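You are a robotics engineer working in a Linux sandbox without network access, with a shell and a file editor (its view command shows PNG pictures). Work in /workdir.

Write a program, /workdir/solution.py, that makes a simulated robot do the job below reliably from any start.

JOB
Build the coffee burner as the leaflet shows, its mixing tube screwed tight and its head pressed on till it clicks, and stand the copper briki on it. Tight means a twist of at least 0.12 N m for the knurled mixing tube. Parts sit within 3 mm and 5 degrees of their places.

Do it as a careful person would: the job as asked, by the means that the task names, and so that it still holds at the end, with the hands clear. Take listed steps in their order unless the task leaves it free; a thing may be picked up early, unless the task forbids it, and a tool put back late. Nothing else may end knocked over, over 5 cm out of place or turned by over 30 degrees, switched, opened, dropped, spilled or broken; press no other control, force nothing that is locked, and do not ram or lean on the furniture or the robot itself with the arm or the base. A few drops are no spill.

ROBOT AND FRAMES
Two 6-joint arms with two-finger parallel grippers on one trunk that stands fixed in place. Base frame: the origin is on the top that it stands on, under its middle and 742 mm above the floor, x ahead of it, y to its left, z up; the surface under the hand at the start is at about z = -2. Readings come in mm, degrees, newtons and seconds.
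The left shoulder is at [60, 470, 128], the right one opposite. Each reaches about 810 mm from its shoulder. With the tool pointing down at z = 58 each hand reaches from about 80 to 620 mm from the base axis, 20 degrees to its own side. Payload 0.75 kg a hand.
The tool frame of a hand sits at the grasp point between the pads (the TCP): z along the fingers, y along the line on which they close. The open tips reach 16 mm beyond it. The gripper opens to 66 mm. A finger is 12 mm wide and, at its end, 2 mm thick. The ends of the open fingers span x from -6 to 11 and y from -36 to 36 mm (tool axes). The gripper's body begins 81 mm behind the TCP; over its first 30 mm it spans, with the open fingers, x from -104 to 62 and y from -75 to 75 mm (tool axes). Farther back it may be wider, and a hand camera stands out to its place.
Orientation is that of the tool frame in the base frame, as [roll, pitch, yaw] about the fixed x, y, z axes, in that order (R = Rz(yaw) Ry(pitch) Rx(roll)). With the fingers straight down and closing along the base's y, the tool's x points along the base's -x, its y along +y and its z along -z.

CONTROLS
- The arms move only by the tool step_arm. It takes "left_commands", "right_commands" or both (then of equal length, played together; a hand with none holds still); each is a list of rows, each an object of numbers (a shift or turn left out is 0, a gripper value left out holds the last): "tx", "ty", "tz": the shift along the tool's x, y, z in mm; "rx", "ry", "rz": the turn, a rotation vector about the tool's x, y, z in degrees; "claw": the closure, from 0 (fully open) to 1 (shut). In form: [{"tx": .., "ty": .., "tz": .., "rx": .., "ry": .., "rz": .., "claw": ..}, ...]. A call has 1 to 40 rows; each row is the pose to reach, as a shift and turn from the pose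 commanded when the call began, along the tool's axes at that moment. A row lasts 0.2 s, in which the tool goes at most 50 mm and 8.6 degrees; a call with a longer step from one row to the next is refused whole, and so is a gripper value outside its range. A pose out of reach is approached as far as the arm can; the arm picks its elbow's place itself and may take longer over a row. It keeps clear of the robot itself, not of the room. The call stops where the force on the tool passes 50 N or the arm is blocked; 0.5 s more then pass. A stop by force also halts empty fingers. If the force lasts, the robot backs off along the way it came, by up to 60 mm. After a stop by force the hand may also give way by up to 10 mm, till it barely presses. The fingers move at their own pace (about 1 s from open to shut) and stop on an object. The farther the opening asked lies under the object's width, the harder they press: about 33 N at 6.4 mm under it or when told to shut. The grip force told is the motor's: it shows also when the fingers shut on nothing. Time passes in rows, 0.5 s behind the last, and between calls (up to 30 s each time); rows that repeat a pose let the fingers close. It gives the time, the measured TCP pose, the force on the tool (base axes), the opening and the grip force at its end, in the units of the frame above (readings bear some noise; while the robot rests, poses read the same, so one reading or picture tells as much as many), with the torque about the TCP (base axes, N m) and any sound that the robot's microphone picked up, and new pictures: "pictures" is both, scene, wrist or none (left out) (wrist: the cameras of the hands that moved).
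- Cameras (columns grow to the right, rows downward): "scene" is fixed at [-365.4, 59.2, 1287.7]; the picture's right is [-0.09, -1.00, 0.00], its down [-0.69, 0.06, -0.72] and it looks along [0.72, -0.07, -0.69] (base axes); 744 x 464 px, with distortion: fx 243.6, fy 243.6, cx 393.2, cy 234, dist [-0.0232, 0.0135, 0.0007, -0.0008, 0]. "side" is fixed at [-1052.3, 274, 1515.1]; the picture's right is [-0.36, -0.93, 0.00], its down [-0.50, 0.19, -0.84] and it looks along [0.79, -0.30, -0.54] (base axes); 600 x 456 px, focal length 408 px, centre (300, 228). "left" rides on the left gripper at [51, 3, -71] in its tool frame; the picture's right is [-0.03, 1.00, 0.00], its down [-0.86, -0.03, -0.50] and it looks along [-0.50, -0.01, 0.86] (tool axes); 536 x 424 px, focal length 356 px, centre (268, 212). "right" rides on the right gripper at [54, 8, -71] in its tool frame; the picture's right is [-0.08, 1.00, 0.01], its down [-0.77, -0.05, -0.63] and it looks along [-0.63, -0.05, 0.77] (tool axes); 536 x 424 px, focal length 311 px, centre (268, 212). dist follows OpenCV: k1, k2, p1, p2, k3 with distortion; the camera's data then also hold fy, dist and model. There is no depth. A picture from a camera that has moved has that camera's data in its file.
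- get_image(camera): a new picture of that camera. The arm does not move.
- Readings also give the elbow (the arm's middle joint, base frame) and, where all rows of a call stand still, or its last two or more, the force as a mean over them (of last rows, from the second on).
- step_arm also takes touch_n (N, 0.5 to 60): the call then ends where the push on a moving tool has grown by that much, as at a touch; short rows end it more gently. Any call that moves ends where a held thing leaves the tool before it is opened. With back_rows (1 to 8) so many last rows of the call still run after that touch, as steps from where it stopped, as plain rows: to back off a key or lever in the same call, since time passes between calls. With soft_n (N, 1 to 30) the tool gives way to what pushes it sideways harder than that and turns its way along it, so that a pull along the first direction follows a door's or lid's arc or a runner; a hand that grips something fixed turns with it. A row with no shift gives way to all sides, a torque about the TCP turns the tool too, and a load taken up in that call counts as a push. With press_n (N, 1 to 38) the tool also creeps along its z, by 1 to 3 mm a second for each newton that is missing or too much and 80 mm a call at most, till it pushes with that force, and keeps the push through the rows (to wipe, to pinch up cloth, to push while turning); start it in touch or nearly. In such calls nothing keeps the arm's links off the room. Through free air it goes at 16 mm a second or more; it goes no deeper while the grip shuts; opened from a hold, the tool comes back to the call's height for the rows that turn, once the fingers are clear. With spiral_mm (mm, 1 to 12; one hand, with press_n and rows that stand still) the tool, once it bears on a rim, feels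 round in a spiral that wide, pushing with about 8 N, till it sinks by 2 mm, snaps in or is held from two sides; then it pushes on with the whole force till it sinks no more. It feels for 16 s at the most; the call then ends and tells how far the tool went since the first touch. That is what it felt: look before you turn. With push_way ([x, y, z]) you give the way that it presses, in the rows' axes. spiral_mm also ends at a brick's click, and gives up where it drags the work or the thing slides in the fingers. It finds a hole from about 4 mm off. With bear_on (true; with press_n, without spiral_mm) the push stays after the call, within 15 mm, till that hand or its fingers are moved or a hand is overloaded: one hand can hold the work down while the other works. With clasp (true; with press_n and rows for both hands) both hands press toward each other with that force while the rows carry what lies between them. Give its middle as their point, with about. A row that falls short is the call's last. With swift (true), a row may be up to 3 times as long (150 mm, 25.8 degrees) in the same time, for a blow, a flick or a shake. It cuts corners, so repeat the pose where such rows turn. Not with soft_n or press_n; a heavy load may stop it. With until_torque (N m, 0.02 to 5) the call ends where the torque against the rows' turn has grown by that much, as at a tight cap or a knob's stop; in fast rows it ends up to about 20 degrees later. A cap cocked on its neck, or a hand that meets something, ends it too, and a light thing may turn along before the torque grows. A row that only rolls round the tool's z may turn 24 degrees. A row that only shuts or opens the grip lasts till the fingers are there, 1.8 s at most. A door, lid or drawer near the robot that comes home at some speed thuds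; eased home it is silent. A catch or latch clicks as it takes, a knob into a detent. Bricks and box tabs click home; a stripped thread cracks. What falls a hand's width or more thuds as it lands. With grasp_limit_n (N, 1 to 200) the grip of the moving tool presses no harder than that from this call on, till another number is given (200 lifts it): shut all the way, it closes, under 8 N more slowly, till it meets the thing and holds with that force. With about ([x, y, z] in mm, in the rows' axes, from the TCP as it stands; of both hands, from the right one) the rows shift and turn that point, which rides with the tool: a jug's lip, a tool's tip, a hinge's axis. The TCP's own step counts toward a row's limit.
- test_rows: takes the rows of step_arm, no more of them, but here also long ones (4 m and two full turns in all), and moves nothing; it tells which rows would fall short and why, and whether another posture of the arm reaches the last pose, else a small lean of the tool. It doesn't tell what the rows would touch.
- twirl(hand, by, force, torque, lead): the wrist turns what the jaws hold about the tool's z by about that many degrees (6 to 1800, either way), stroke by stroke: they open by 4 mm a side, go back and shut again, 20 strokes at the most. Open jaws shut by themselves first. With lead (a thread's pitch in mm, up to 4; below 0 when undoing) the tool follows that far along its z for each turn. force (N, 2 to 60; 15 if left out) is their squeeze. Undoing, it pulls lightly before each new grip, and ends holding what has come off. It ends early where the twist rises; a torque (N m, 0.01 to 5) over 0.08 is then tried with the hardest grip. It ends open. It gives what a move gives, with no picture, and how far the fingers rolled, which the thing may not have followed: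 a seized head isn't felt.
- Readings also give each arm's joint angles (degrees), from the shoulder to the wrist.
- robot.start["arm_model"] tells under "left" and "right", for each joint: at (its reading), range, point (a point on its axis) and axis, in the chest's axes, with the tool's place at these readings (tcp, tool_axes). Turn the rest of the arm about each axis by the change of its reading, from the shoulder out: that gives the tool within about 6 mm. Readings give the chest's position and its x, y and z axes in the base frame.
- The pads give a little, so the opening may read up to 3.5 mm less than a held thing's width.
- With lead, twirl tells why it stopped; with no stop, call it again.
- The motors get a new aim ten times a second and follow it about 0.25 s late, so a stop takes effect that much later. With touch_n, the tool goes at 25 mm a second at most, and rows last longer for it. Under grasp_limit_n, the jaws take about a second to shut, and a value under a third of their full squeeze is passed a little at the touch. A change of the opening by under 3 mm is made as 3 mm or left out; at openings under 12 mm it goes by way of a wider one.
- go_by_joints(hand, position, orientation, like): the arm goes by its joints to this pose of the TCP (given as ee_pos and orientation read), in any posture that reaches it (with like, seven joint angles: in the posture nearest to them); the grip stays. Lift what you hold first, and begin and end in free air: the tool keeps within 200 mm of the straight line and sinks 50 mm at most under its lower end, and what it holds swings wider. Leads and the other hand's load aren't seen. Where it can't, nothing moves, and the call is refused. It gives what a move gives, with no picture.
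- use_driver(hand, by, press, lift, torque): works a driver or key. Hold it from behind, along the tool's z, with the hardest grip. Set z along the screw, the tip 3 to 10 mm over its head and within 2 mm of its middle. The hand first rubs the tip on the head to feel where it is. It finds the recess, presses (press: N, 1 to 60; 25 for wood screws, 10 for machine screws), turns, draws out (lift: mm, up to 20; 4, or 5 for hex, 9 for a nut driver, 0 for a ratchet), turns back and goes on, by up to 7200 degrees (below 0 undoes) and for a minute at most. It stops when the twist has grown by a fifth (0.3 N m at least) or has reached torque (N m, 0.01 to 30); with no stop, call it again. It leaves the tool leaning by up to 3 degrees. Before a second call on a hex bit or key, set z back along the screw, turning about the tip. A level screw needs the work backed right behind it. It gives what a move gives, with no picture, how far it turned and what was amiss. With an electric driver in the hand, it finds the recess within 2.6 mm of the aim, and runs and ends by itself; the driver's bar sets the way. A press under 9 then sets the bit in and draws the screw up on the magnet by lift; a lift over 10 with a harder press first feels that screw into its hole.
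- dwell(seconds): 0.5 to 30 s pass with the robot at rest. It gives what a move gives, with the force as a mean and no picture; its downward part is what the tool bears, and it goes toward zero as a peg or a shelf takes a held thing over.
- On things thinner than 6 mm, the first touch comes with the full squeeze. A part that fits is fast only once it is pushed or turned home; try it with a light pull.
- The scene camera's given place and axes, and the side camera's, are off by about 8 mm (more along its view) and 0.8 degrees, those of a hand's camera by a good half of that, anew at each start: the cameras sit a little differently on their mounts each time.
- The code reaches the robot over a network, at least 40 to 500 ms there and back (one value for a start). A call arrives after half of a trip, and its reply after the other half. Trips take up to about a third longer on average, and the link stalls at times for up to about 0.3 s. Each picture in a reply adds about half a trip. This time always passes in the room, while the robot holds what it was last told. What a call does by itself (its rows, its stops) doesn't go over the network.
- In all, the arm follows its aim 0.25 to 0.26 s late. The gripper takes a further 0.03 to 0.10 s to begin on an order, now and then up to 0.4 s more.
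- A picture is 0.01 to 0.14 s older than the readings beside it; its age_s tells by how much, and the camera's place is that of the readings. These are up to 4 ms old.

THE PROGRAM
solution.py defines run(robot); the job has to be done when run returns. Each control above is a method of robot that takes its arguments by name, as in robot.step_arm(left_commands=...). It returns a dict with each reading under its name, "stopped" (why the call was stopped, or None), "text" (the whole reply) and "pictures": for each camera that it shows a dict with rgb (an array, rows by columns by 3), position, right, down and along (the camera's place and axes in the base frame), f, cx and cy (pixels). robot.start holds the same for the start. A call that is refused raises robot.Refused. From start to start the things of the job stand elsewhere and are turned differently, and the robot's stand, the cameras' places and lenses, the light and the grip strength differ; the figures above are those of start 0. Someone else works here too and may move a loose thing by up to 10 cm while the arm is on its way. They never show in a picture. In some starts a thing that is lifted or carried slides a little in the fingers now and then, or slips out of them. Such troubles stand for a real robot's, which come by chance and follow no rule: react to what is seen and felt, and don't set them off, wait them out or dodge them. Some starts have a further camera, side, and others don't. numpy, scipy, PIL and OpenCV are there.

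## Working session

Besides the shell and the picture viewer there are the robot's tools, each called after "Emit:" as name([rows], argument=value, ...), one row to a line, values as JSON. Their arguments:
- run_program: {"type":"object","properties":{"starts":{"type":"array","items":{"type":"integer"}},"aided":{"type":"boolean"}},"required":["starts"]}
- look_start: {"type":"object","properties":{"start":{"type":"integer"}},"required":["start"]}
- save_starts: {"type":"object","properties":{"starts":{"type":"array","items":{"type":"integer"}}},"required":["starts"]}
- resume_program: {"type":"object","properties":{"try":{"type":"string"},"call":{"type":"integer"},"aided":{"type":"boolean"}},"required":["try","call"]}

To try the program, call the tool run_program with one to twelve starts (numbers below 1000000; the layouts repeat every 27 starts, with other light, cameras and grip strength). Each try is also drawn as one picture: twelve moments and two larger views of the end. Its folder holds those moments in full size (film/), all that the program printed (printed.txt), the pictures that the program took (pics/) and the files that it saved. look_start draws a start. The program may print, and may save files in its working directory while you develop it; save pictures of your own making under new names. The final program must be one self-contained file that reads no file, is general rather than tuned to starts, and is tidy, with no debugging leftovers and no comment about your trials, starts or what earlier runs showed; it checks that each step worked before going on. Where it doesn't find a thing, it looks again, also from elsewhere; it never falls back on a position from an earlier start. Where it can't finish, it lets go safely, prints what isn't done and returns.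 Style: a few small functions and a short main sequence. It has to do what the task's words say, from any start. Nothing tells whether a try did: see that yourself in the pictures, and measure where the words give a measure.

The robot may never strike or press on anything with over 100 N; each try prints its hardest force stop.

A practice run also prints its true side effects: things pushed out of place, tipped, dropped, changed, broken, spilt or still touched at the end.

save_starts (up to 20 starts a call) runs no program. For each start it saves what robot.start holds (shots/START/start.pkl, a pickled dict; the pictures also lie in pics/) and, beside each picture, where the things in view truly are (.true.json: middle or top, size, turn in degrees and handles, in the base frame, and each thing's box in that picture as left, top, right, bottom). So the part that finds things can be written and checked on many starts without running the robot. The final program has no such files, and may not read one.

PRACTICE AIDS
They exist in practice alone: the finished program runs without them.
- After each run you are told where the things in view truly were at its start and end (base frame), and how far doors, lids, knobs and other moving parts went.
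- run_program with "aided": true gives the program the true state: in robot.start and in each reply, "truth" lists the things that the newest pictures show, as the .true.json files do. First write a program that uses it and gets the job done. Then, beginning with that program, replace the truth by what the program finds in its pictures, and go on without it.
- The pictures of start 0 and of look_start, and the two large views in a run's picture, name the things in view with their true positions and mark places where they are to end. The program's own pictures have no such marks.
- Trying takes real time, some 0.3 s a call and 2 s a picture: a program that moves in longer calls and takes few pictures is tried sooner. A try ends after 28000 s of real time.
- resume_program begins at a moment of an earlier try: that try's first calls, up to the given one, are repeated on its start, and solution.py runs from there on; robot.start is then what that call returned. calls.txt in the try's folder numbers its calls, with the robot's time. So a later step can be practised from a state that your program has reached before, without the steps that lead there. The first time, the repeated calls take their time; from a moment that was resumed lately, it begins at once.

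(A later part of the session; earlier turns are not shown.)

```bash
cd /workdir && cat src/d_arm.py src/e_bench.py
```

```text
# ---------------------------------------------------------------- moving an arm

FRICTION = np.radians([0.27, 0.55, 0.45, 0.12, 0.12, 0.3])  # how far a moving joint trails its aim
STICTION = np.radians([0.3, 0.6, 0.5, 0.25, 0.25, 0.4])  # how far a resting joint may stay off its aim
SCATTER = np.radians([0.1, 0.15, 0.15, 0.14, 0.14, 0.15])  # how exactly a joint comes to rest


class Arm:
    """One arm. `joints` and `aim` are in the robot's own reckoning; `q` and `pose` are corrected by `offset`."""

    def __init__(self, robot, hand):
        self.robot, self.hand = robot, hand
        self.offset, self.bias = np.zeros(6), np.zeros(6)
        self.held = self.hold = None
        self.read(robot.start)
        self.aim, self.aim_known = self.joints, False
        camera = robot.start['pictures'][hand]
        axes = Rotation.from_matrix(np.array([camera['right'], camera['down'], camera['along']]).T)
        self.eye = inv(self.pose) @ frame(camera['position'], axes.as_rotvec())

    @property
    def q(self):
        return self.joints + self.offset

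    @property
    def pose(self):
        return forward(self.hand, self.q)

    def read(self, reply):
        self.joints, self.opening = read_joints(reply, self.hand), reply[self.hand + '_gripper_width']
        if self.held:
            self.held.pose = self.pose @ self.hold
        return reply

    def sag(self, q):
        upper, fore = np.sin(q[1] + CRANK), np.sin(q[1] + q[2])
        return self.bias + np.radians([0, 0.6 * upper + 0.5 * fore, 0.6 * fore, 0, 0, 0])

    def rows(self, aims, claw=None, **options):
        """One step_arm call through the given joint aims."""
        start, rows = inv(forward(self.hand, self.aim)), []
        for aim in aims:
            step = unframe(start @ forward(self.hand, aim)) * np.repeat([1, 180 / np.pi], 3)
            rows.append(dict(zip(('tx', 'ty', 'tz', 'rx', 'ry', 'rz'), step.tolist())))
            if claw is not None:
                rows[-1]['claw'] = float(np.clip(claw, 0, 1))
        reply = self.read(self.robot.step_arm(**{self.hand + '_commands': rows}, **options))
        self.aim = aims[-1]
        if reply['stopped'] or 'short by' in reply['text']:
            self.lose_aim()
            raise Trouble(f"the {self.hand} arm stopped short ({reply['stopped'] or 'out of reach'})")
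        return reply

    def lose_aim(self):
        self.aim, self.aim_known = self.joints - self.sag(self.q), False

    def regain_aim(self):
        """Rows count from the commanded pose. In free air, this sets that pose anew."""
        T = up(10) @ forward(self.hand, self.joints - self.sag(self.q))
        angles = Rotation.from_matrix(T[:3, :3]).as_euler('xyz', degrees=True)
        self.read(self.robot.go_by_joints(hand=self.hand, position=T[:3, 3].tolist(), orientation=angles.tolist()))
        self.aim, self.aim_known, self.bias = inverse(self.hand, T), True, np.zeros(6)

    def move(self, *path, **options):
        """Goes through the joint positions of `path`, allowing for sag and friction."""
        aims = [q - self.offset - self.sag(q) for q in path]
        aims[-1] += np.sign(path[-1] - (self.q, *path)[-2]) * FRICTION
        steps = []
        for a, b in zip([self.aim] + aims, aims):
            poses = [forward(self.hand, q) for q in np.linspace(a, b, 9)]
            hops = np.array([unframe(inv(p) @ n) for p, n in zip(poses, poses[1:])]) * 8
            count = int(max(norm(hops[:, :3], axis=1).max() / 30, norm(hops[:, 3:], axis=1).max() / 0.13)) + 1
            steps += list(np.linspace(a, b, count + 1)[1:])
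        while len(steps) > 20:
            self.rows(steps[:20])
            steps = steps[20:]
        reply = self.rows(steps + steps[-1:], **options)
        lag = self.joints - self.aim - self.sag(self.q)
        self.bias = self.bias + lag - lag.clip(-STICTION, STICTION)
        return reply

    def slide(self, goal, **options):
        """Goes straight to a tool pose."""
        step = unframe(inv(self.pose) @ goal)
        shares = np.linspace(0, 1, 2 + int(norm(step[:3]) / 15))[1:]
        return self.move(*[inverse(self.hand, self.pose @ frame(s * step[:3], s * step[3:])) for s in shares], **options)

    def settle(self, goal, tip, across, height=1.5):
        """Nudges as few joints as it can till the point `tip` (tool frame) is within these bounds of its goal."""
        want = inverse(self.hand, goal)
        J = jacobian(self.hand, want, apply(goal, tip)) / np.array([[across, across, height, 0.025, 0.025, 0.02]]).T
        for _ in range(16):
            miss = J @ (want - self.q)
            if np.abs(miss).max() < 1:
                return True
            steps = [np.linalg.pinv(J * use) @ miss * use for use in product((0, 1), repeat=6) if any(use)]
            self.move(self.q + min(steps, key=lambda s: norm(miss - J @ s) ** 2 + norm(J * SCATTER * (s != 0)) ** 2 / 3))
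        return False

    def set_opening(self, opening, **options):
        return self.rows([self.aim] * 3, claw=1 - opening / OPEN, **options)

    def picture(self, reply=None):
        reply = reply or self.robot.get_image(camera=self.hand)
        pic = Picture(self, reply['pictures'][self.hand])
        pic.mask_fingers()
        return pic


# ---------------------------------------------------------------- the bench and what is on it

class Thing:
    def __init__(self, kind, shape, pose=None):
        self.kind, self.shape, self.pose = kind, shape, pose
        self.seat = None  # its pose in the body's frame, once it is on the burner


def strain(q):
    """How awkward a posture is; infinite beyond the joints' ranges."""
    room = np.minimum(q - LOWEST, HIGHEST - q)
    return np.exp(-room / 0.2).sum() + 0.2 * abs(q[3]) + 0.05 * abs(q[5]) if room.min() > 0 else np.inf


class Bench:
    """The two arms, and where the things are as far as is known."""

    def __init__(self, robot):
        self.arms = [Arm(robot, hand) for hand in SIDE]
        self.size, self.table, self.shapes = 1.0, -5.0, make_shapes(1.0)
        kinds = ['body', 'tube', 'head', 'cap', 'briki', 'rack'] + ['rest'] * 4
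        self.kit = [Thing(kind, self.shapes[kind]) for kind in kinds]
        self.body, self.tube, self.head, self.cap, self.briki, self.rack, *self.rests = self.kit
        self.mast, self.leaflet = Thing('mast', MAST, np.eye(4)), Thing('leaflet', LEAFLET)
        self.rng = np.random.default_rng(0)

    def others(self, *things):
        return [t for t in self.kit + [self.mast, self.leaflet] if t.pose is not None and t not in things]

    def set_pose(self, thing, pose):
        thing.pose = pose
        for arm in self.arms:
            if arm.held is thing:
                arm.hold = inv(arm.pose) @ pose
        for part in self.kit:
            if part.seat is not None:
                part.pose = self.body.pose @ part.seat

    def match(self, pic, thing, guess, cov):
        """Fits a thing to a picture. Gives its pose, the information on that pose and a score."""
        back = inv(pic.pose)
        others = [(t.shape, back @ t.pose) for t in self.others(thing)]
        T, info, score = fit(thing.shape, pic, back @ guess, cov, others)
        return pic.pose @ T, info, score

    def clearance(self, arm, q, opening=None, ignore=()):
        """The gap that the arm at joints q, with what it holds, leaves to everything else."""
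        T, upper = forward(arm.hand, q), upper_arm(arm.hand, q)
        balls = hand_balls(arm.opening if opening is None else opening)
        if arm.held and arm.held not in ignore:
            corners = apply(arm.hold, arm.held.shape.corners)
            balls = np.vstack([balls, np.c_[corners, np.zeros(len(corners))][::1 + len(corners) // 40]])
        hand = np.c_[apply(T, balls[:, :3]), balls[:, 3]]
        forearm = np.linspace(np.r_[apply(T, -TOOL * UP), 40], np.r_[apply(upper, UPPER * UP), 35], 8)
        along = apply(inv(upper), hand[:, :3])
        gap = min(40, (norm(along - along.clip(0, UPPER * UP), axis=1) - hand[:, 3]).min() - 55,
                  (PEDESTAL.gaps(hand[:, :3] - shoulder(arm.hand))[:, 0] - hand[:, 3]).min())
        balls = np.vstack([hand, forearm])
        gap = min(gap, (balls[:, 2] - balls[:, 3])[balls[:, 3] > 10].min() - self.table)
        for thing in self.others(arm.held, *ignore):
            points = apply(inv(thing.pose), balls[:, :3])
            near = np.maximum(thing.shape.low - points, points - thing.shape.high).max(1) - balls[:, 3] < gap
            if near.any():
                gap = min(gap, (thing.shape.gaps(points[near]).min(1) - balls[near, 3]).min())
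        return gap

    def route(self, arm, goal):
        """Joint positions that lead to the goal through free air, grown from both ends; or None."""
        ends = [(forward(arm.hand, q), self.clearance(arm, q) - 2) for q in (arm.q, goal)]

        def free(a, b, margin):
            for q in self.rng.permutation(np.linspace(a, b, 3 + int(norm((b - a) * (35, 35, 30, 15, 15, 10))))):
                T = forward(arm.hand, q)
                if T[2, 3] < min(110, *[end[2, 3] - 3 + 0.2 * apart(T, end) for end, _ in ends]) \
                        or self.clearance(arm, q) < min(margin, *[gap + 0.2 * apart(T, end) for end, gap in ends]):
                    return False
            return True

        if free(arm.q, goal, 25):
            return [goal]
        trees = [[arm.q]], [[goal]]
        for n, margin in enumerate(np.linspace(25, 8, 240)):
            tree, other = trees[n % 2], trees[1 - n % 2]
            branch = tree[self.rng.integers(len(tree))]
            T = forward(arm.hand, branch[-1])
            shift = self.rng.normal((0, 0, 55), 25) + (shoulder(arm.hand) - T[:3, 3]) * self.rng.uniform(0, 0.15)
            q = inverse(arm.hand, frame(shift) @ T).clip(LOWEST, HIGHEST)
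            if free(branch[-1], q, margin):
                tree.append(branch + [q])
                for rest in other[:1] + other[1:][-3:]:
                    if free(q, rest[-1], margin):
                        path = tree[-1] + rest[::-1]
                        return path[-2::-1] if n % 2 else path[1:]
        return None

    def travel(self, arm, goal):
        """Takes an arm to these joints, after the other one has made room."""
        for other in self.arms:
            if other is not arm and abs(other.q[0]) > 0.2:
                self.drive(other, overhead(other.hand, 0, 170, 320))
        self.drive(arm, goal)

    def drive(self, arm, goal):
        if not arm.aim_known:
            arm.regain_aim()
        path = self.route(arm, goal)
        if path is None:
            raise Trouble(f'the {arm.hand} arm has no free way')
        arm.move(*path)

    def viewpoints(self, arm, point, distances, lean, count):
        """Random free postures that show a point in the part of the picture which the fingers leave free."""
        found = []
        for _ in range(40 * count):
            T = frame(point, self.rng.normal(0, (lean, lean, 0))) @ rot('z', self.rng.uniform(0, 2 * np.pi))
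            centre = arm.eye[:3, 3] + self.rng.uniform(*distances) * np.array([-0.34, 0, 0.94])
            q = inverse(arm.hand, T @ rot('y', np.pi + 0.2) @ frame(-centre))
            if len(found) < count and strain(q) < 1.2 and self.clearance(arm, q) > 32:
                found.append(q)
        return found


# ---------------------------------------------------------------- calibration

def calibrate_eye(arm, pics):
    """Finds the camera's place on the hand from the outline of the open fingers."""
    fits = []
    for pic in pics:
        pic.free[:] = 1
        fits.append(fit(OPEN_FINGERS, pic, inv(arm.eye), np.diag([5, 4, 5, 0.006, 0.006, 0.006]) ** 2))
    best = sorted(fits, key=lambda f: -f[2])[:3]
    arm.eye = inv(frame(*np.split(np.median([unframe(arm.eye @ f[0]) for f in best], 0), 2))) @ arm.eye
    for pic in pics:
        pic.mask_fingers()


def body_views(bench, arm):
    """Pictures of the body from postures that differ as much as can be, each with the body's pose in it."""
    postures = bench.viewpoints(arm, apply(bench.body.pose, 85 * UP), (165, 250), 0.35, 50)
    views, taken, guess = [], [arm.q], bench.body.pose
    while postures and len(views) < 7 and len(taken) < 11:
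        postures.sort(key=lambda q: min(norm((q - t) * (1, 2, 2, 1, 1, 0.6)) for t in taken), reverse=not views)
        taken.append(postures.pop())
        bench.travel(arm, taken[-1])
        pic = arm.picture()
        pose, _, _ = bench.match(pic, bench.body, guess, spread(guess, (22, 22, 12, 0.06, 0.06, 0.08), guess @ up(95)))
        pose, info, score = bench.match(pic, bench.body, pose, spread(pose, (4, 4, 6, 0.04, 0.04, 0.08), pose @ up(95)))
        if score > 0.52:
            views.append((pic, inv(pic.pose) @ pose, info))
    return views


def solve_offsets(bench, views):
    """The joint offsets, camera twists, kit size and body pose that explain the views, and each view's misfit."""
    start = bench.body.pose
    sigmas = np.r_[([0.02, 0.015, 0.02, 0.06, 0.04, 0.04] + [0.003] * 3) * 2, 50, 50, 4, 0.2, 0.05]
    floor = spread(np.eye(4), (0.25, 0.25, 0.25, 0.0015, 0.0015, 0.0015), up(95))
    weights = [inv(np.linalg.cholesky(inv(info) + floor)) for _, _, info in views]

    def body(x):
        return frame(x[18:21]) @ start @ rot('z', x[21])

    def misfits(x):
        rows = []
        for (pic, T, _), weight in zip(views, weights):
            own = x[9 * bench.arms.index(pic.arm):]
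            camera = forward(pic.arm.hand, pic.joints + own[:6]) @ frame(turn=own[6:9]) @ pic.arm.eye
            rows.append(weight @ unframe(inv(camera @ frame(T[:3, 3] * x[22]) @ T) @ body(x)))
        return np.array(rows)

    x = least_squares(lambda x: np.r_[misfits(x).ravel(), x / sigmas], np.zeros(23), x_scale=sigmas, method='lm').x
    return x[:18].reshape(2, 9), 1 + x[22], body(x), norm(misfits(x), axis=1)


def calibrate(bench):
    """Brings both arms and the kit's size into one frame, with the burner's body as the target."""
    views = [view for arm in bench.arms[::-1] for view in body_views(bench, arm)]
    while all(sum(view[0].arm is arm for view in views) >= 5 for arm in bench.arms):
        offsets, size, pose, misfit = solve_offsets(bench, views)
        print('cal', np.degrees(offsets).round(1).tolist(), round(size, 3), pose[:3, 3].round(1), misfit.round(1))  # DEBUG
        if misfit.max() < 7:
            for arm, x in zip(bench.arms, offsets):
                arm.offset, arm.eye = x[:6], frame(turn=x[6:]) @ arm.eye
            bench.size, bench.table, bench.body.pose, bench.shapes = size, pose[2, 3], pose, make_shapes(size)
            for thing in bench.kit:
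                thing.shape = bench.shapes[thing.kind]
            return
        views.pop(misfit.argmax())
    raise Trouble('the views of the body do not agree')
```

```bash
cd /workdir && cat src/g_plan.py src/h_skill.py src/x_dev.py src/y_exp.py
```

```text
# ---------------------------------------------------------------- choosing a grasp

# Of each part, at size 1: the width between the pads, the point (x, z) between them, how far the finger tips
# reach past that point, and how deep the part goes into its seat.
WIDTH = dict(tube=22, head=42.4, cap=43.6, rest=43, briki=54)
PINCH = dict(tube=(0, 20), head=(0, 8.5), cap=(0, 10.4), rest=(-14.5, 66), briki=(0, 61.5))
PAST = dict(tube=7, head=4.5, cap=4.5, rest=12, briki=11)
ENTRY = dict(tube=10, head=9, cap=7, rest=20.6, briki=0)
ROUND = ('tube', 'head', 'cap')


def grasps(bench, thing, leans):
    """Tool poses in a thing's frame, leaning from its axis by so many degrees, each with a cost."""
    x, z = bench.size * np.array(PINCH[thing.kind])
    sides = {'rest': turns(4)[1::2], 'briki': turns(16)}.get(thing.kind, turns(1))
    for lean, side in product(np.radians(leans), sides):
        pad = frame((0, 0, -5) if thing.kind == 'tube' and not lean else (-4, 0, PAST[thing.kind] - 15.5))
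        yield frame((x, 0, z)) @ side @ rot('y', np.pi + lean) @ pad, 2 * lean ** 2


def jaw_gap(bench, thing):
    return min(OPEN, WIDTH[thing.kind] * bench.size + 18)


def best_stand(bench, arm, thing, grasp, poses, opening):
    """The lowest cost at which the arm brings this grasp down on any of these poses of a thing, and that pose."""
    options = []
    for pose, turn in product(poses, turns(24 if thing.kind in ROUND else 1)):
        T = pose @ turn @ grasp
        if T[2, 2] < -0.5 and abs(T[2, 1]) < 0.14:
            qs = [inverse(arm.hand, T), inverse(arm.hand, up(45) @ T)]
            options.append((max(map(strain, qs)), pose @ turn, qs))
    best = np.inf, None
    for cost, pose, qs in sorted(options, key=lambda option: option[0]):
        if cost < best[0]:
            gap = min(bench.clearance(arm, q, opening, [thing]) for q in qs)
            best = min(best, (cost + 3 / gap if gap > 0.5 else np.inf, pose), key=lambda option: option[0])
    return best


def plan(bench, thing, start, goals, leans):
    """The easiest way to carry a thing from `start` to one of the goals: (cost, arm, grasp, start, goal), or None."""
    plans = []
    for arm, (grasp, cost) in product(bench.arms, grasps(bench, thing, leans)):
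        balls = hand_balls(jaw_gap(bench, thing))
        if (thing.shape.gaps(apply(grasp, balls[:, :3])).min(1) - balls[:, 3]).min() < 3:
            continue
        first, pose = best_stand(bench, arm, thing, grasp, [start], jaw_gap(bench, thing))
        if pose is not None:
            last, goal = best_stand(bench, arm, thing, grasp, goals, WIDTH[thing.kind] * bench.size + 6)
            if goal is not None:
                plans.append((cost + first + last, arm, grasp, pose, goal))
    return min(plans, key=lambda option: option[0], default=None)


def free_spots(bench, thing):
    """Clear places on the table between the arms, the roomiest first."""
    spots = box(np.arange(60, 301, 30), np.arange(-270, 271, 30), [bench.table])
    room = np.min([t.shape.gaps(apply(inv(t.pose), spots + z * UP)).min(1)
                   for t in bench.others(thing) for z in (5, 70)], 0)
    order = np.argsort(0.1 * norm(spots - bench.body.pose[:3, 3], axis=1) - np.minimum(room, 70))
    return [frame(spot) for spot in spots[order][room[order] > 45]]


# ---------------------------------------------------------------- handling the parts

GOOD = dict(body=0.5, tube=0.42, head=0.42, cap=0.55, rest=0.42, briki=0.5, rack=0.45)


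def look(bench, pic, thing, sigmas, axes=None):
    """Updates a thing's pose if the picture shows it about where it is thought to be."""
    pose, _, score = bench.match(pic, thing, thing.pose, spread(thing.pose, sigmas, axes))
    print(f'   #{pic.n} look', thing.kind, round(score, 2), pose[:3, 3] - thing.pose[:3, 3], np.degrees(unframe(pose @ inv(thing.pose))[3:]))  # DEBUG
    if score > GOOD[thing.kind]:
        bench.set_pose(thing, pose)
    return score > GOOD[thing.kind]


def pick(bench, arm, thing, grasp):
    width = WIDTH[thing.kind] * bench.size
    bench.travel(arm, inverse(arm.hand, up(45) @ thing.pose @ grasp))
    if not look(bench, arm.picture(), thing, (5, 5, 2, 0.008, 0.008, 0.1)):
        raise Trouble(f'the {thing.kind} is not where it was')
    arm.set_opening(jaw_gap(bench, thing))
    for height, across in ((18, 2.0), (4, 1.0), (0, 1.0)):
        arm.slide(up(height) @ thing.pose @ grasp)
        arm.settle(up(height) @ thing.pose @ grasp, 10 * UP, across, 1 + height / 6)
    print('   grasp error', unframe(inv(thing.pose @ grasp) @ arm.pose) * np.repeat([1, 57.3], 3))  # DEBUG
    r = arm.set_opening(0)
    print('   #%d grip' % arm.robot.n, arm.opening, round(width, 1), r[arm.hand + '_grip_force'])  # DEBUG
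    hold = inv(arm.pose) @ thing.pose
    x, z = bench.size * np.array(PINCH[thing.kind])
    hold[1, 3] -= apply(hold, (x, 0, z))[1]
    arm.held, arm.hold, thing.seat = thing, hold, None
    arm.slide(up(45) @ arm.pose)


def look_in_hand(bench, arm, pic):
    return look(bench, pic, arm.held, (1, 0.3, 1, 0.02, 0.06, 0.03), arm.pose @ up(8))


def sink(arm, depth):
    """Lowers the hand by its shoulder alone till it has sunk that far or stands on something."""
    top, still = arm.pose[2, 3], 0
    lever = norm((arm.pose[:3, 3] - shoulder(arm.hand))[:2])
    while still < 2 and top - arm.pose[2, 3] < depth:
        before = arm.pose[2, 3]
        r = arm.move(arm.q + (0, 2.5 / lever, 0, 0, 0, 0))
        print('      sink', (arm.held or arm).pose[:3, 3] - REF[0], np.degrees(arm.joints - arm.aim), r[arm.hand + '_force'])  # DEBUG
        still = still + 1 if before - arm.pose[2, 3] < 0.6 else 0
    return top - arm.pose[2, 3]
REF = [0]  # DEBUG


def hover(bench, arm, goal, across):
    tool = goal @ inv(arm.hold)
    arm.slide(tool)
    n = arm.robot.n  # DEBUG
    ok = arm.settle(tool, arm.hold[:3, 3], across)
    print('   hover', ok, arm.robot.n - n, arm.held.pose[:3, 3] - goal[:3, 3])  # DEBUG


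def release(bench, arm):
    arm.held = None
    arm.set_opening(arm.opening + 10)
    arm.bias[:] = 0
    arm.slide(up(45) @ arm.pose)
    arm.set_opening(OPEN)


# ---------------------------------------------------------------- dev harness
import pickle, os, time, traceback
np.set_printoptions(precision=2, suppress=True, linewidth=200)


class Rec:
    def __init__(s, robot):
        s.robot, s.start, s.Refused, s.log, s.n, s.fits = robot, robot.start, robot.Refused, [], 0, []
        s.keep('start', {}, robot.start)

    def keep(s, name, kw, r):
        c = {k: v for k, v in r.items() if k != 'pictures'}
        c['pictures'] = {k: dict(p, rgb=cv2.imencode('.png', np.ascontiguousarray(p['rgb']))[1]) for k, p in r.get('pictures', {}).items()}
        s.log.append(dict(name=name, kw=kw, r=c, n=s.n))
        s.last = r

    def __getattr__(s, name):
        if name.startswith('__'): raise AttributeError(name)
        def call(**kw):
            if BENCH: STATES[s.n] = pickle.dumps(state(BENCH[0]))
            r = getattr(s.robot, name)(**kw)
            s.n += 1
            s.keep(name, kw, r)
            for l in r['text'].split('\n'):
                if l.startswith(('sound', 'heard')): print('   #%d' % s.n, l)
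            return r
        return call


def state(bench):
    things = bench.kit + [bench.leaflet]
    return dict(size=bench.size, table=bench.table, things=[{k: v for k, v in t.__dict__.items() if k != 'shape'} for t in things],
                arms=[{k: (things.index(v) if k == 'held' and v else v) for k, v in a.__dict__.items() if k != 'robot'} for a in bench.arms])


def restore(robot, st):
    robot.start = dict(robot.start, pictures={h: dict(right=[1, 0, 0], down=[0, 1, 0], along=[0, 0, 1], position=[0, 0, 0]) for h in SIDE})
    bench = Bench(robot)
    bench.size, bench.table, bench.shapes = st['size'], st['table'], make_shapes(st['size'])
    things = bench.kit + [bench.leaflet]
    for t, d in zip(things, st['things']):
        t.__dict__.update(d); t.shape = bench.shapes.get(t.kind, t.shape)
    for a, d in zip(bench.arms, st['arms']):
        a.__dict__.update(d); a.held = None if d['held'] is None else things[d['held']]
    return bench


def mark(bench, name):
    R = bench.arms[0].robot
    print(f'== #{R.n} {name}')


BENCH, STATES = [], {}
_init = Bench.__init__
def init(self, robot):
    _init(self, robot); BENCH[:] = [self]
Bench.__init__ = init
_match = Bench.match
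def match(self, pic, thing, guess, cov):
    r = _match(self, pic, thing, guess, cov)
    R = self.arms[0].robot
    R.fits.append(dict(n=pic.n, kind=thing.kind, cam=pic.pose, guess=guess, cov=cov, pose=r[0], score=r[2], size=self.size, opening=pic.opening, eye=pic.arm.eye,
                       others=[(t.kind, t.pose) for t in self.others(thing)]))
    return r
Bench.match = match
_picture = Arm.picture
def picture(self, *a):
    p = _picture(self, *a); p.n = self.robot.n
    return p
Arm.picture = picture


def from_truth(bench, kinds=None):
    R = bench.arms[0].robot
    tr = {}
    for e in R.log:
        for t in e['r'].get('truth', []): tr[t['name']] = t
    s = bench.size
    for name, thing in (('burner body', bench.body), ('knurled mixing tube', bench.tube), ('burner head', bench.head), ('flame cap', bench.cap), ('copper briki', bench.briki), ('pot rest rack', bench.rack), ('leaflet', bench.leaflet)):
        if name not in tr or (kinds and thing.kind not in kinds): continue
        t = tr[name]
        T = frame((*t['centre'][:2], bench.table)) @ rot('z', np.radians(t['yaw']))
        if thing.kind == 'tube' and t['tilt'] > 45: T = T @ frame((-20 * s, 0, 11 * s)) @ rot('y', np.pi / 2)
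        if thing.kind == 'briki': T = T @ frame((-40 * s, 0, 0))
        if thing.kind == 'leaflet': T = T @ rot('z', np.pi / 2) @ frame((-t['size'][1] / 2, 0, 0))
        thing.pose = T
        if thing.kind == 'rack':
            for k, r in enumerate(bench.rests): r.pose = T @ frame(s * np.array([0, 36 * (k - 1.5), 5]))


def run(robot):
    R = Rec(robot)
    t0 = time.process_time()
    try:
        if RESUME:
            R.n, st = pickle.load(open(RESUME, 'rb')) if isinstance(RESUME, str) else (RESUME[1], pickle.loads(pickle.load(open(f'/workdir/runs/{RESUME[0]}/states.pkl', 'rb'))[RESUME[1]]))
            experiment(restore(R, st))
        else:
            main(R)
    except Exception:
        print(traceback.format_exc()[-900:])
    finally:
        print('calls', R.n, 'cpu', round(time.process_time() - t0))
        STATES[R.n] = pickle.dumps(state(BENCH[0])); pickle.dump(STATES, open('states.pkl', 'wb'))
        pickle.dump(R.log, open('log.pkl', 'wb')); pickle.dump(R.fits, open('fits.pkl', 'wb'))


RESUME = ('014_start3', 326)
K = np.array([4, 4, 3.8, 1.8, 1.8, 0.8]) * 1000 * 57.3
def put(bench, arm, seat):
    R = arm.robot; thing = arm.held; entry = ENTRY[thing.kind] * bench.size
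    def rep(tag, r):
        g = bench.body.pose @ seat
        print('#%d' % R.n, tag, unframe(inv(g) @ thing.pose) * np.repeat([1, 57.3], 3), np.degrees(arm.joints - arm.aim), r[arm.hand + '_force'], arm.opening)
    bench.travel(arm, inverse(arm.hand, up(entry + 28) @ bench.body.pose @ seat @ inv(arm.hold)))
    pic = arm.picture(); look_in_hand(bench, arm, pic); look(bench, pic, bench.body, (3, 3, 1, .004, .004, .03))
    for attempt in range(4):
        hover(bench, arm, up(entry + 4) @ bench.body.pose @ seat, 2)
        pic = arm.picture(); look_in_hand(bench, arm, pic); look(bench, pic, bench.body, (1, 1, .5, .003, .003, .01))
        arm.settle(up(entry + 3) @ bench.body.pose @ seat @ inv(arm.hold), arm.hold[:3, 3], 0.5, 2)
        rep('over', R.log[-1]['r'] if 'left_force' in R.log[-1]['r'] else R.log[-2]['r'])
        height = lambda: thing.pose[2, 3] - (bench.body.pose @ seat)[2, 3]
        lever = norm((arm.pose[:3, 3] - shoulder(arm.hand))[:2])
        rep('drop', arm.move(arm.q + (0, (height() - entry + 6) / lever, 0, 0, 0, 0)))
        for radius in (1.5, 2.5, 3.5):
            if height() < max(entry - 3, 2): break
            J = jacobian(arm.hand, arm.q, thing.pose[:3, 3])[:2] * (0, 0, 0, 1, 1, 0)
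            a0 = arm.aim + np.linalg.pinv(J) @ ((bench.body.pose @ seat)[:2, 3] - thing.pose[:2, 3])
            rep('wiggle', arm.rows([a0 + np.linalg.pinv(J) @ (radius * np.array([np.cos(a), np.sin(a)])) for a in np.arange(9) * 1.4] + [a0] * 2))
        if height() < max(entry - 3, 2): break
        arm.bias[:] = 0; arm.slide(up(15) @ arm.pose)
    if height() > 1.5: rep('down', arm.slide(up(-height() - 2) @ arm.pose))
    arm.picture()
    arm.held = None; thing.seat = seat; bench.set_pose(bench.body, bench.body.pose)
    arm.rows([arm.joints - arm.sag(arm.q) + arm.bias] * 2); arm.bias[:] = 0
    arm.set_opening(arm.opening + 8)
    arm.slide(up(40) @ arm.pose); arm.set_opening(66)
    pic = arm.picture(); look(bench, pic, bench.body, (3, 3, 1, .004, .004, .03)); look(bench, pic, thing, (1, 1, 3, .02, .02, .02))

def experiment(bench):
    s = bench.size
    for thing, seat in (*[(bench.rests[k], turns(4)[k] @ frame((50 * s, 0, 91.4 * s))) for k in range(4)], (bench.briki, up(160 * s))):
        p = plan(bench, thing, thing.pose, [bench.body.pose @ seat], (-36, -24, -12, 0, 12, 24, 36))
        if not p: print('no plan', thing.kind); continue
        cost, arm, grasp, thing.pose, goal = p
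        print(thing.kind, round(cost, 2), arm.hand, np.degrees(np.arccos(-grasp[2, 2])).round())
        seat = inv(bench.body.pose) @ goal
        pick(bench, arm, thing, grasp)
        put(bench, arm, seat)
        mark(bench, thing.kind)
```

```bash
cd /workdir && ls . runs runs/015_start3 runs/015_start3/film shots/3 shots/3/pics && cat dev/sh.py dev/off.py dev/ld.py mont.py
```

```text
.:
build.sh
dev
mont.py
pics
runs
shots
solution.py
src
start0
tmp

runs:
003_start1
004_start1
005_start11
005_start17
005_start4
006_start40
006_start41
006_start42
006_start43
007_start3
008_start3
009_start3
010_start3
011_start3
012_start3
013_start3
014_start3
015_start3

runs/015_start3:
calls.txt
film
film.png
fits.pkl
log.pkl
pics
printed.txt
solution.py
states.pkl

runs/015_start3/film:
00_449s.png
01_473s.png
02_501s.png
03_501s.png
04_532s.png
05_560s.png
06_592s.png
07_624s.png
08_656s.png
09_656s.png
10_692s.png
11_721s.png

shots/3:
pics
start.pkl

shots/3/pics:
000_left.json
000_left.png
000_left.true.json
000_right.json
000_right.png
000_right.true.json
000_scene.json
000_scene.png
000_scene.true.json
000_side.json
000_side.png
000_side.true.json
"""sh.py run [n ...]: shows the fits of a run (default all), cropped with -c"""
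import sys; sys.path.insert(0,'/workdir/dev')
from ld import *
import solution as S
def draw(rgb,items,f,scale=2,crop=False,free=None):
    im=cv2.resize((255*(rgb/255.)**.7).astype(np.uint8),None,fx=scale,fy=scale,interpolation=cv2.INTER_CUBIC); U=[]
    class P: pass
    p=P(); p.f=f; p.centre=np.array([267.5,211.5]); p.project=lambda x:S.Picture.project(p,x); p.free=np.ones(rgb.shape[:2],np.uint8) if free is None else free
    for shape,T,oth in items:
        uv=S.outline(shape,p,T,oth)[0]; U.append(uv)
        for u in (uv+.5)*scale-.5: cv2.circle(im,tuple((u*16).round().astype(int)),int(9*scale),(255,0,255),-1,cv2.LINE_AA,4)
    if crop and U and len(U[0]):
        a=np.maximum((U[0].min(0)-30)*scale,0).astype(int); b=((U[0].max(0)+30)*scale).astype(int); im=im[a[1]:b[1],a[0]:b[0]]
    return im
if __name__=='__main__':
    a=sys.argv[1:]; crop='-c' in a; raw='-r' in a; a=[x for x in a if x[0]!='-']
    import glob; run=os.path.basename(glob.glob(f'/workdir/runs/{a[0]}')[0] if '_' in a[0] else glob.glob(f'/workdir/runs/{a[0]}_*')[0])
    L=load(run); F=pickle.load(open(f'/workdir/runs/{run}/fits.pkl','rb')); want=[]
    for x in a[1:]: want+=list(range(int(x.split(':')[0]),int(x.split(':')[-1])+1))
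    E=[e for e in L[1:] if e['r']['pictures'] and (not want or e['n'] in want)]
    cols=2 if len(E)<=4 else 3 if len(E)<=9 else 4 if len(E)<=16 else 5; ims=[]; SH={}
    for e in E:
        p=list(e['r']['pictures'].values())[0]; it=[]; txt=''
        for f in F:
            if f['n']==e['n'] and not raw:
                if f['size'] not in SH: SH[f['size']]=dict(S.make_shapes(f['size']),mast=S.MAST,leaflet=S.LEAFLET)
                sh=SH[f['size']]; b=S.inv(f['cam']); it.append((sh[f['kind']],b@f['pose'],[(sh[k],b@T) for k,T in f['others']])); txt+=' %s %.2f'%(f['kind'],f['score'])
        im=draw(p['rgb'],it,p['f'],crop=crop); k=1400/cols/max(im.shape[:2]); im=cv2.resize(im,None,fx=k,fy=k,interpolation=cv2.INTER_AREA)
        cv2.putText(im,'#%d'%e['n']+txt,(3,14),0,.5,(0,255,0),1); ims.append(im)
    show('a.png',ims,min(cols,len(ims)))
import sys; sys.path.insert(0,'/workdir/dev')
from ld import *
from solution import *
import solution as S
class Fake:
    Refused=RuntimeError
    def __init__(s): s.start=pickle.load(open('/workdir/shots/0/start.pkl','rb')); s.fits=[]; s.n=0
def ck(run,n): return restore(Fake(),pickle.load(open(f'/workdir/runs/{run}/ck_{n}.pkl','rb'))[1])
def pics_of(run,bench,lo=0,hi=1e9):
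    L=load(run); out=[]
    for i,e in enumerate(L):
        if 'left_ee_pos' in e['r']:
            for a in bench.arms: a.held=None; a.read(e['r'])
        for a in bench.arms:
            n=e.get('n',i)
            if i and a.hand in e['r']['pictures'] and lo<=n<=hi:
                p=a.picture(e['r']); p.n=n; p.tag=e.get('tag'); p.truth=e['r'].get('truth'); out.append(p)
    return out
def fresh(run):
    f=Fake(); f.start=load(run)[0]['r']; return Bench(f)
import os; os.environ["OMP_NUM_THREADS"]="1"; os.environ["OPENBLAS_NUM_THREADS"]="1"
import pickle, cv2, numpy as np, sys
sys.path[:0]=['/workdir','/workdir/dev']
np.set_printoptions(precision=2, suppress=True, linewidth=180)
from mont import mont
def load(run):
    L = pickle.load(open(f'/workdir/runs/{run}/log.pkl','rb'))
    for e in L:
        for p in e['r'].get('pictures',{}).values():
            if p['rgb'].ndim<3: p['rgb']=cv2.imdecode(p['rgb'],1)
    return L
def show(path, ims, cols):
    cv2.imwrite('/workdir/tmp/'+path, mont(ims,cols)[...,::-1])
#!/usr/bin/env python3
"""mont.py out cols scale files...  (file may be path@x0,y0,x1,y1)"""
import sys, cv2, numpy as np, os
def mont(ims, cols):
    h=max(i.shape[0] for i in ims); w=max(i.shape[1] for i in ims)
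    ims=[np.pad(i,((0,h-i.shape[0]),(0,w-i.shape[1]),(0,0))) for i in ims]
    while len(ims)%cols: ims.append(np.zeros_like(ims[0]))
    return np.vstack([np.hstack(ims[k:k+cols]) for k in range(0,len(ims),cols)])
if __name__=='__main__':
    out,cols,sc=sys.argv[1],int(sys.argv[2]),float(sys.argv[3]); ims=[]
    g=float(os.environ.get('GAMMA',1))
    for f in sys.argv[4:]:
        p,_,b=f.partition('@'); im=cv2.imread(p)
        if b: x0,y0,x1,y1=map(int,b.split(',')); im=im[y0:y1,x0:x1]
        if g!=1: im=(255*(im/255.)**g).astype(np.uint8)
        im=cv2.resize(im,None,fx=sc,fy=sc,interpolation=cv2.INTER_CUBIC if sc>1 else cv2.INTER_AREA)
        cv2.putText(im,os.path.basename(p)[:-4],(3,14),0,0.5,(0,255,0),1); ims.append(im)
    cv2.imwrite(out,mont(ims,cols))
```

View /workdir/start0/pics/000_scene.png

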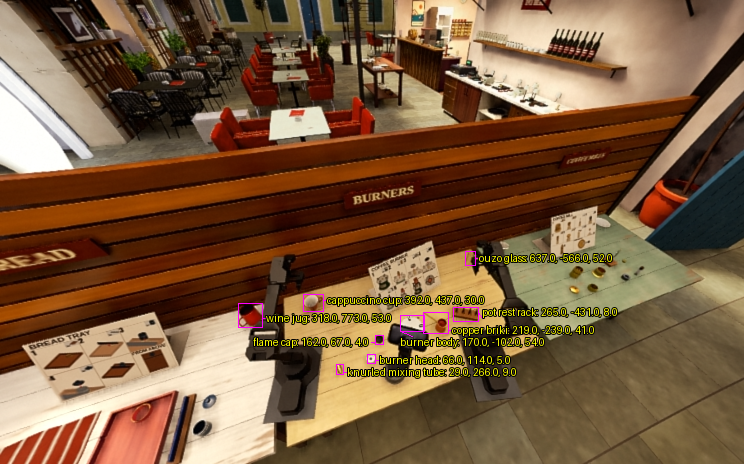

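```bash
cd /workdir && python dev/sh.py 007 1:37 -r && cp tmp/a.png tmp/b.png && python dev/sh.py 015 && tail -60 runs/015_start3/printed.txt; cat shots/3/pics/000_scene.true.json | head -120
```

```text
   #370 look rest 0.93 [ 3.07 -1.64 -1.93] [-0.08 -0.05  1.81]
   grasp error [ 0.51  0.45  0.32 -0.32  0.45 -0.52]
   #377 grip 42.4 44.7 29.6
   #380 look rest 0.95 [ 1.63 -1.4   0.45] [-0.92 -0.58  0.31]
   #380 look body 0.85 [-0.67  0.24 -0.1 ] [-0.11 -0.04 -0.02]
   hover True 0 [ 0.94 -0.1   0.94]
   #382 look rest 0.9 [-0.04  0.01 -0.18] [0.09 0.09 0.06]
   #382 look body 0.85 [0.17 0.22 0.17] [-0.06 -0.04  0.05]
#386 over [-0.11  0.46 23.71 -0.26 -0.12  0.08] [-0.11  0.7   0.92 -0.16  0.06  0.01] [-1.2, -5.0, -1.4] 42.4
#387 drop [ 0.25  0.94 14.93 -0.21 -1.27  0.09] [-0.12  0.26  0.9  -0.31 -0.04 -0.  ] [-1.2, -4.4, -0.2] 42.4
#388 down [-2.88  0.58  3.23 -0.28 -0.54 -0.09] [-0.13 -0.09 -0.22 -0.22  0.26  0.49] [2.3, 0.7, 12.9] 42.4
   #394 look body 0.84 [1.   6.38 0.22] [-0.05 -0.03  0.14]
   #394 look rest 0.63 [ 0.75  0.78 -2.43] [-1.62  0.42 -0.02]
== #394 rest
rest 2.04 right 0.0
   #396 look rest 0.93 [ 2.16 -3.19 -1.87] [-0.14 -0.03  4.38]
   grasp error [ 0.35 -0.37  0.14  0.21  0.14  0.04]
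   #401 grip 42.4 44.7 29.5
   #404 look rest 0.92 [0.95 1.29 0.67] [ 0.72 -0.67 -0.  ]
   #404 look body 0.84 [ 0.75  0.31 -0.26] [ 0.18  0.01 -0.01]
   hover True 1 [ 1.49 -1.4  -0.02]
   #407 look rest 0.84 [0.12 0.15 0.04] [ 0.17 -0.09 -0.14]
   #407 look body 0.82 [-0.24 -0.16 -0.09] [0.05 0.02 0.01]
#408 over [-0.01  0.32 24.96  0.    0.28  0.02] [ 0.24  0.34  0.61 -0.07 -0.2   0.62] [-0.4, -1.2, 0.8] 42.4
#409 drop [-0.15  1.13 15.91 -0.79  0.31  0.02] [ 0.26  0.34  0.52  0.01 -0.26  0.23] [0.0, -0.6, 0.7] 42.4
#410 down [ 0.93  2.68  3.5  -0.31  0.41  0.01] [ 0.06  0.2  -0.68  0.23  0.57  0.35] [1.7, 4.4, 12.5] 42.4
   #416 look body 0.82 [-0.35  0.7   0.12] [0.06 0.03 0.19]
   #416 look rest 0.64 [ 0.46  0.59 -3.82] [-1.44 -2.19  0.1 ]
== #416 rest
rest 2.64 right 0.0
   #418 look rest 0.94 [ 1.66 -4.56 -1.73] [-0.19 -0.05  4.18]
   grasp error [-0.24  0.83  0.63 -0.06 -0.11 -0.08]
   #423 grip 42.4 44.7 29.6
   #427 look rest 0.89 [-1.02  1.62  0.68] [1.29 0.51 0.08]
   #427 look body 0.82 [ 0.    0.21 -0.09] [0.01 0.16 0.07]
   hover True 0 [ 0.04  1.42 -0.58]
   #429 look rest 0.72 [ 2.02 -1.43 -0.81] [-1.5  -2.15  0.58]
   #429 look body 0.81 [-0.04 -0.36 -0.01] [-0.01  0.05 -0.05]
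#445 over [ 0.07 -1.16 23.14 -0.36  0.39  0.33] [ 0.01  2.06  1.38 -0.21 -0.24  0.05] [-0.1, -0.1, -3.2] 42.4
#446 drop [-0.09 -1.15 18.72 -0.38  0.86  0.33] [ 0.    0.59  0.86 -0.01 -0.03  0.05] [-2.0, -8.6, -1.4] 42.4
#447 wiggle [ 0.5  -0.68 17.8  -0.28  0.89  0.34] [-0.    0.8   0.68 -0.15  0.01  0.05] [-0.6, -5.3, -1.8] 42.4
#448 down [ 1.93 -0.38  3.4  -0.34  0.01  0.55] [ 0.07  1.05  0.65  0.02 -0.31  0.18] [2.4, 11.4, 6.5] 42.4
   #454 look body 0.81 [-0.89 -2.26  0.07] [-0.02  0.08 -0.19]
   #454 look rest 0.76 [-0.71  0.72 -5.84] [-0.38  0.72  0.3 ]
== #454 rest
briki 0.94 right 12.0
   #456 look briki 0.9 [4.58 0.54 0.17] [-0.15 -0.11  0.28]
   grasp error [-0.69 -0.36 -0.7  -0.22 -0.6   0.15]
   #462 grip 51.7 56.2 29.8
   #466 look briki 0.68 [-0.16  0.2   0.82] [0.22 0.09 0.13]
   #466 look body 0.96 [0.18 0.62 0.  ] [ 0.02 -0.01 -0.  ]
   hover True 3 [ 0.09  0.89 -1.13]
   #471 look briki 0.67 [0.05 0.04 0.04] [ 0.03 -0.04  0.02]
   #471 look body 0.96 [ 0.1  -0.44  0.12] [ 0.03 -0.   -0.07]
#479 over [ 0.3   0.49  3.98  0.76 -0.12 -0.01] [-0.15  0.64  0.63  0.05  0.13 -0.16] [-1.3, -6.3, -3.0] 51.7
#480 drop [ 0.61 -0.72 -0.91  1.32 -0.02 -0.01] [-0.11  0.27  0.82  0.01  0.02 -0.14] [-2.0, -9.2, -2.4] 51.7
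   #486 look body 0.93 [-0.01  0.37  0.33] [ 0.01 -0.02  0.16]
   #486 look briki 0.67 [ 0.67  1.87 -2.01] [-0.06 -0.22  0.16]
== #486 briki
calls 486 cpu 6
{"time_s": 0.0, "things": [{"name": "burner body", "centre": [181.0, -9.0, 50.0], "size": [128.0, 128.0, 116.0], "yaw": 176.0, "tilt": 0, "foot_top_z": [-8.0, 108.0], "box": [282, 157, 367, 256]}, {"name": "flame cap", "centre": [122.0, 243.0, -2.0], "size": [45.0, 45.0, 13.0], "yaw": -31.0, "tilt": 0, "foot_top_z": [-8.0, 5.0], "box": [170, 266, 199, 293]}, {"name": "pot rest", "centre": [99.0, -127.0, 32.0], "size": [44.0, 4.0, 70.0], "yaw": -107.0, "tilt": 0, "foot_top_z": [-3.0, 67.0], "box": [395, 237, 425, 254]}, {"name": "pot rest", "centre": [135.0, -137.0, 32.0], "size": [44.0, 4.0, 70.0], "yaw": -107.0, "tilt": 0, "foot_top_z": [-3.0, 67.0], "box": [397, 215, 426, 233]}, {"name": "pot rest", "centre": [170.0, -148.0, 32.0], "size": [44.0, 4.0, 70.0], "yaw": -107.0, "tilt": 0, "foot_top_z": [-3.0, 67.0], "box": [399, 194, 427, 213]}, {"name": "pot rest", "centre": [206.0, -158.0, 32.0], "size": [44.0, 4.0, 70.0], "yaw": -107.0, "tilt": 0, "foot_top_z": [-3.0, 67.0], "box": [400, 174, 429, 194]}, {"name": "copper briki", "centre": [137.0, -310.0, 37.0], "size": [143.0, 60.0, 90.0], "yaw": 6.0, "tilt": 0, "foot_top_z": [-8.0, 82.0], "box": [493, 158, 543, 255]}, {"name": "knurled mixing tube", "centre": [222.0, 143.0, 3.0], "size": [23.0, 23.0, 41.0], "yaw": -74.0, "tilt": 90, "foot_top_z": [-8.0, 15.0], "box": [226, 205, 252, 225]}, {"name": "burner head", "centre": [255.0, 348.0, 0.0], "size": [43.0, 43.0, 15.0], "yaw": 148.0, "tilt": 0, "foot_top_z": [-8.0, 8.0], "box": [108, 205, 138, 230]}, {"name": "leaflet", "centre": [462.0, -177.0, 120.0], "size": [406.0, 186.0, 256.0], "yaw": -101.0, "tilt": 0, "foot_top_z":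 [-8.0, 248.0], "box": [276, -10, 518, 124]}, {"name": "pot rest rack", "centre": [148.0, -157.0, 3.0], "size": [54.0, 144.0, 22.0], "yaw": -107.0, "tilt": 0, "foot_top_z": [-8.0, 14.0], "box": [398, 183, 435, 267]}, {"name": "ouzo glass", "centre": [354.0, -575.0, 47.0], "size": [52.0, 52.0, 109.0], "yaw": -68.0, "tilt": 0, "foot_top_z": [-8.0, 101.0], "box": [579, 48, 639, 111]}]}
```

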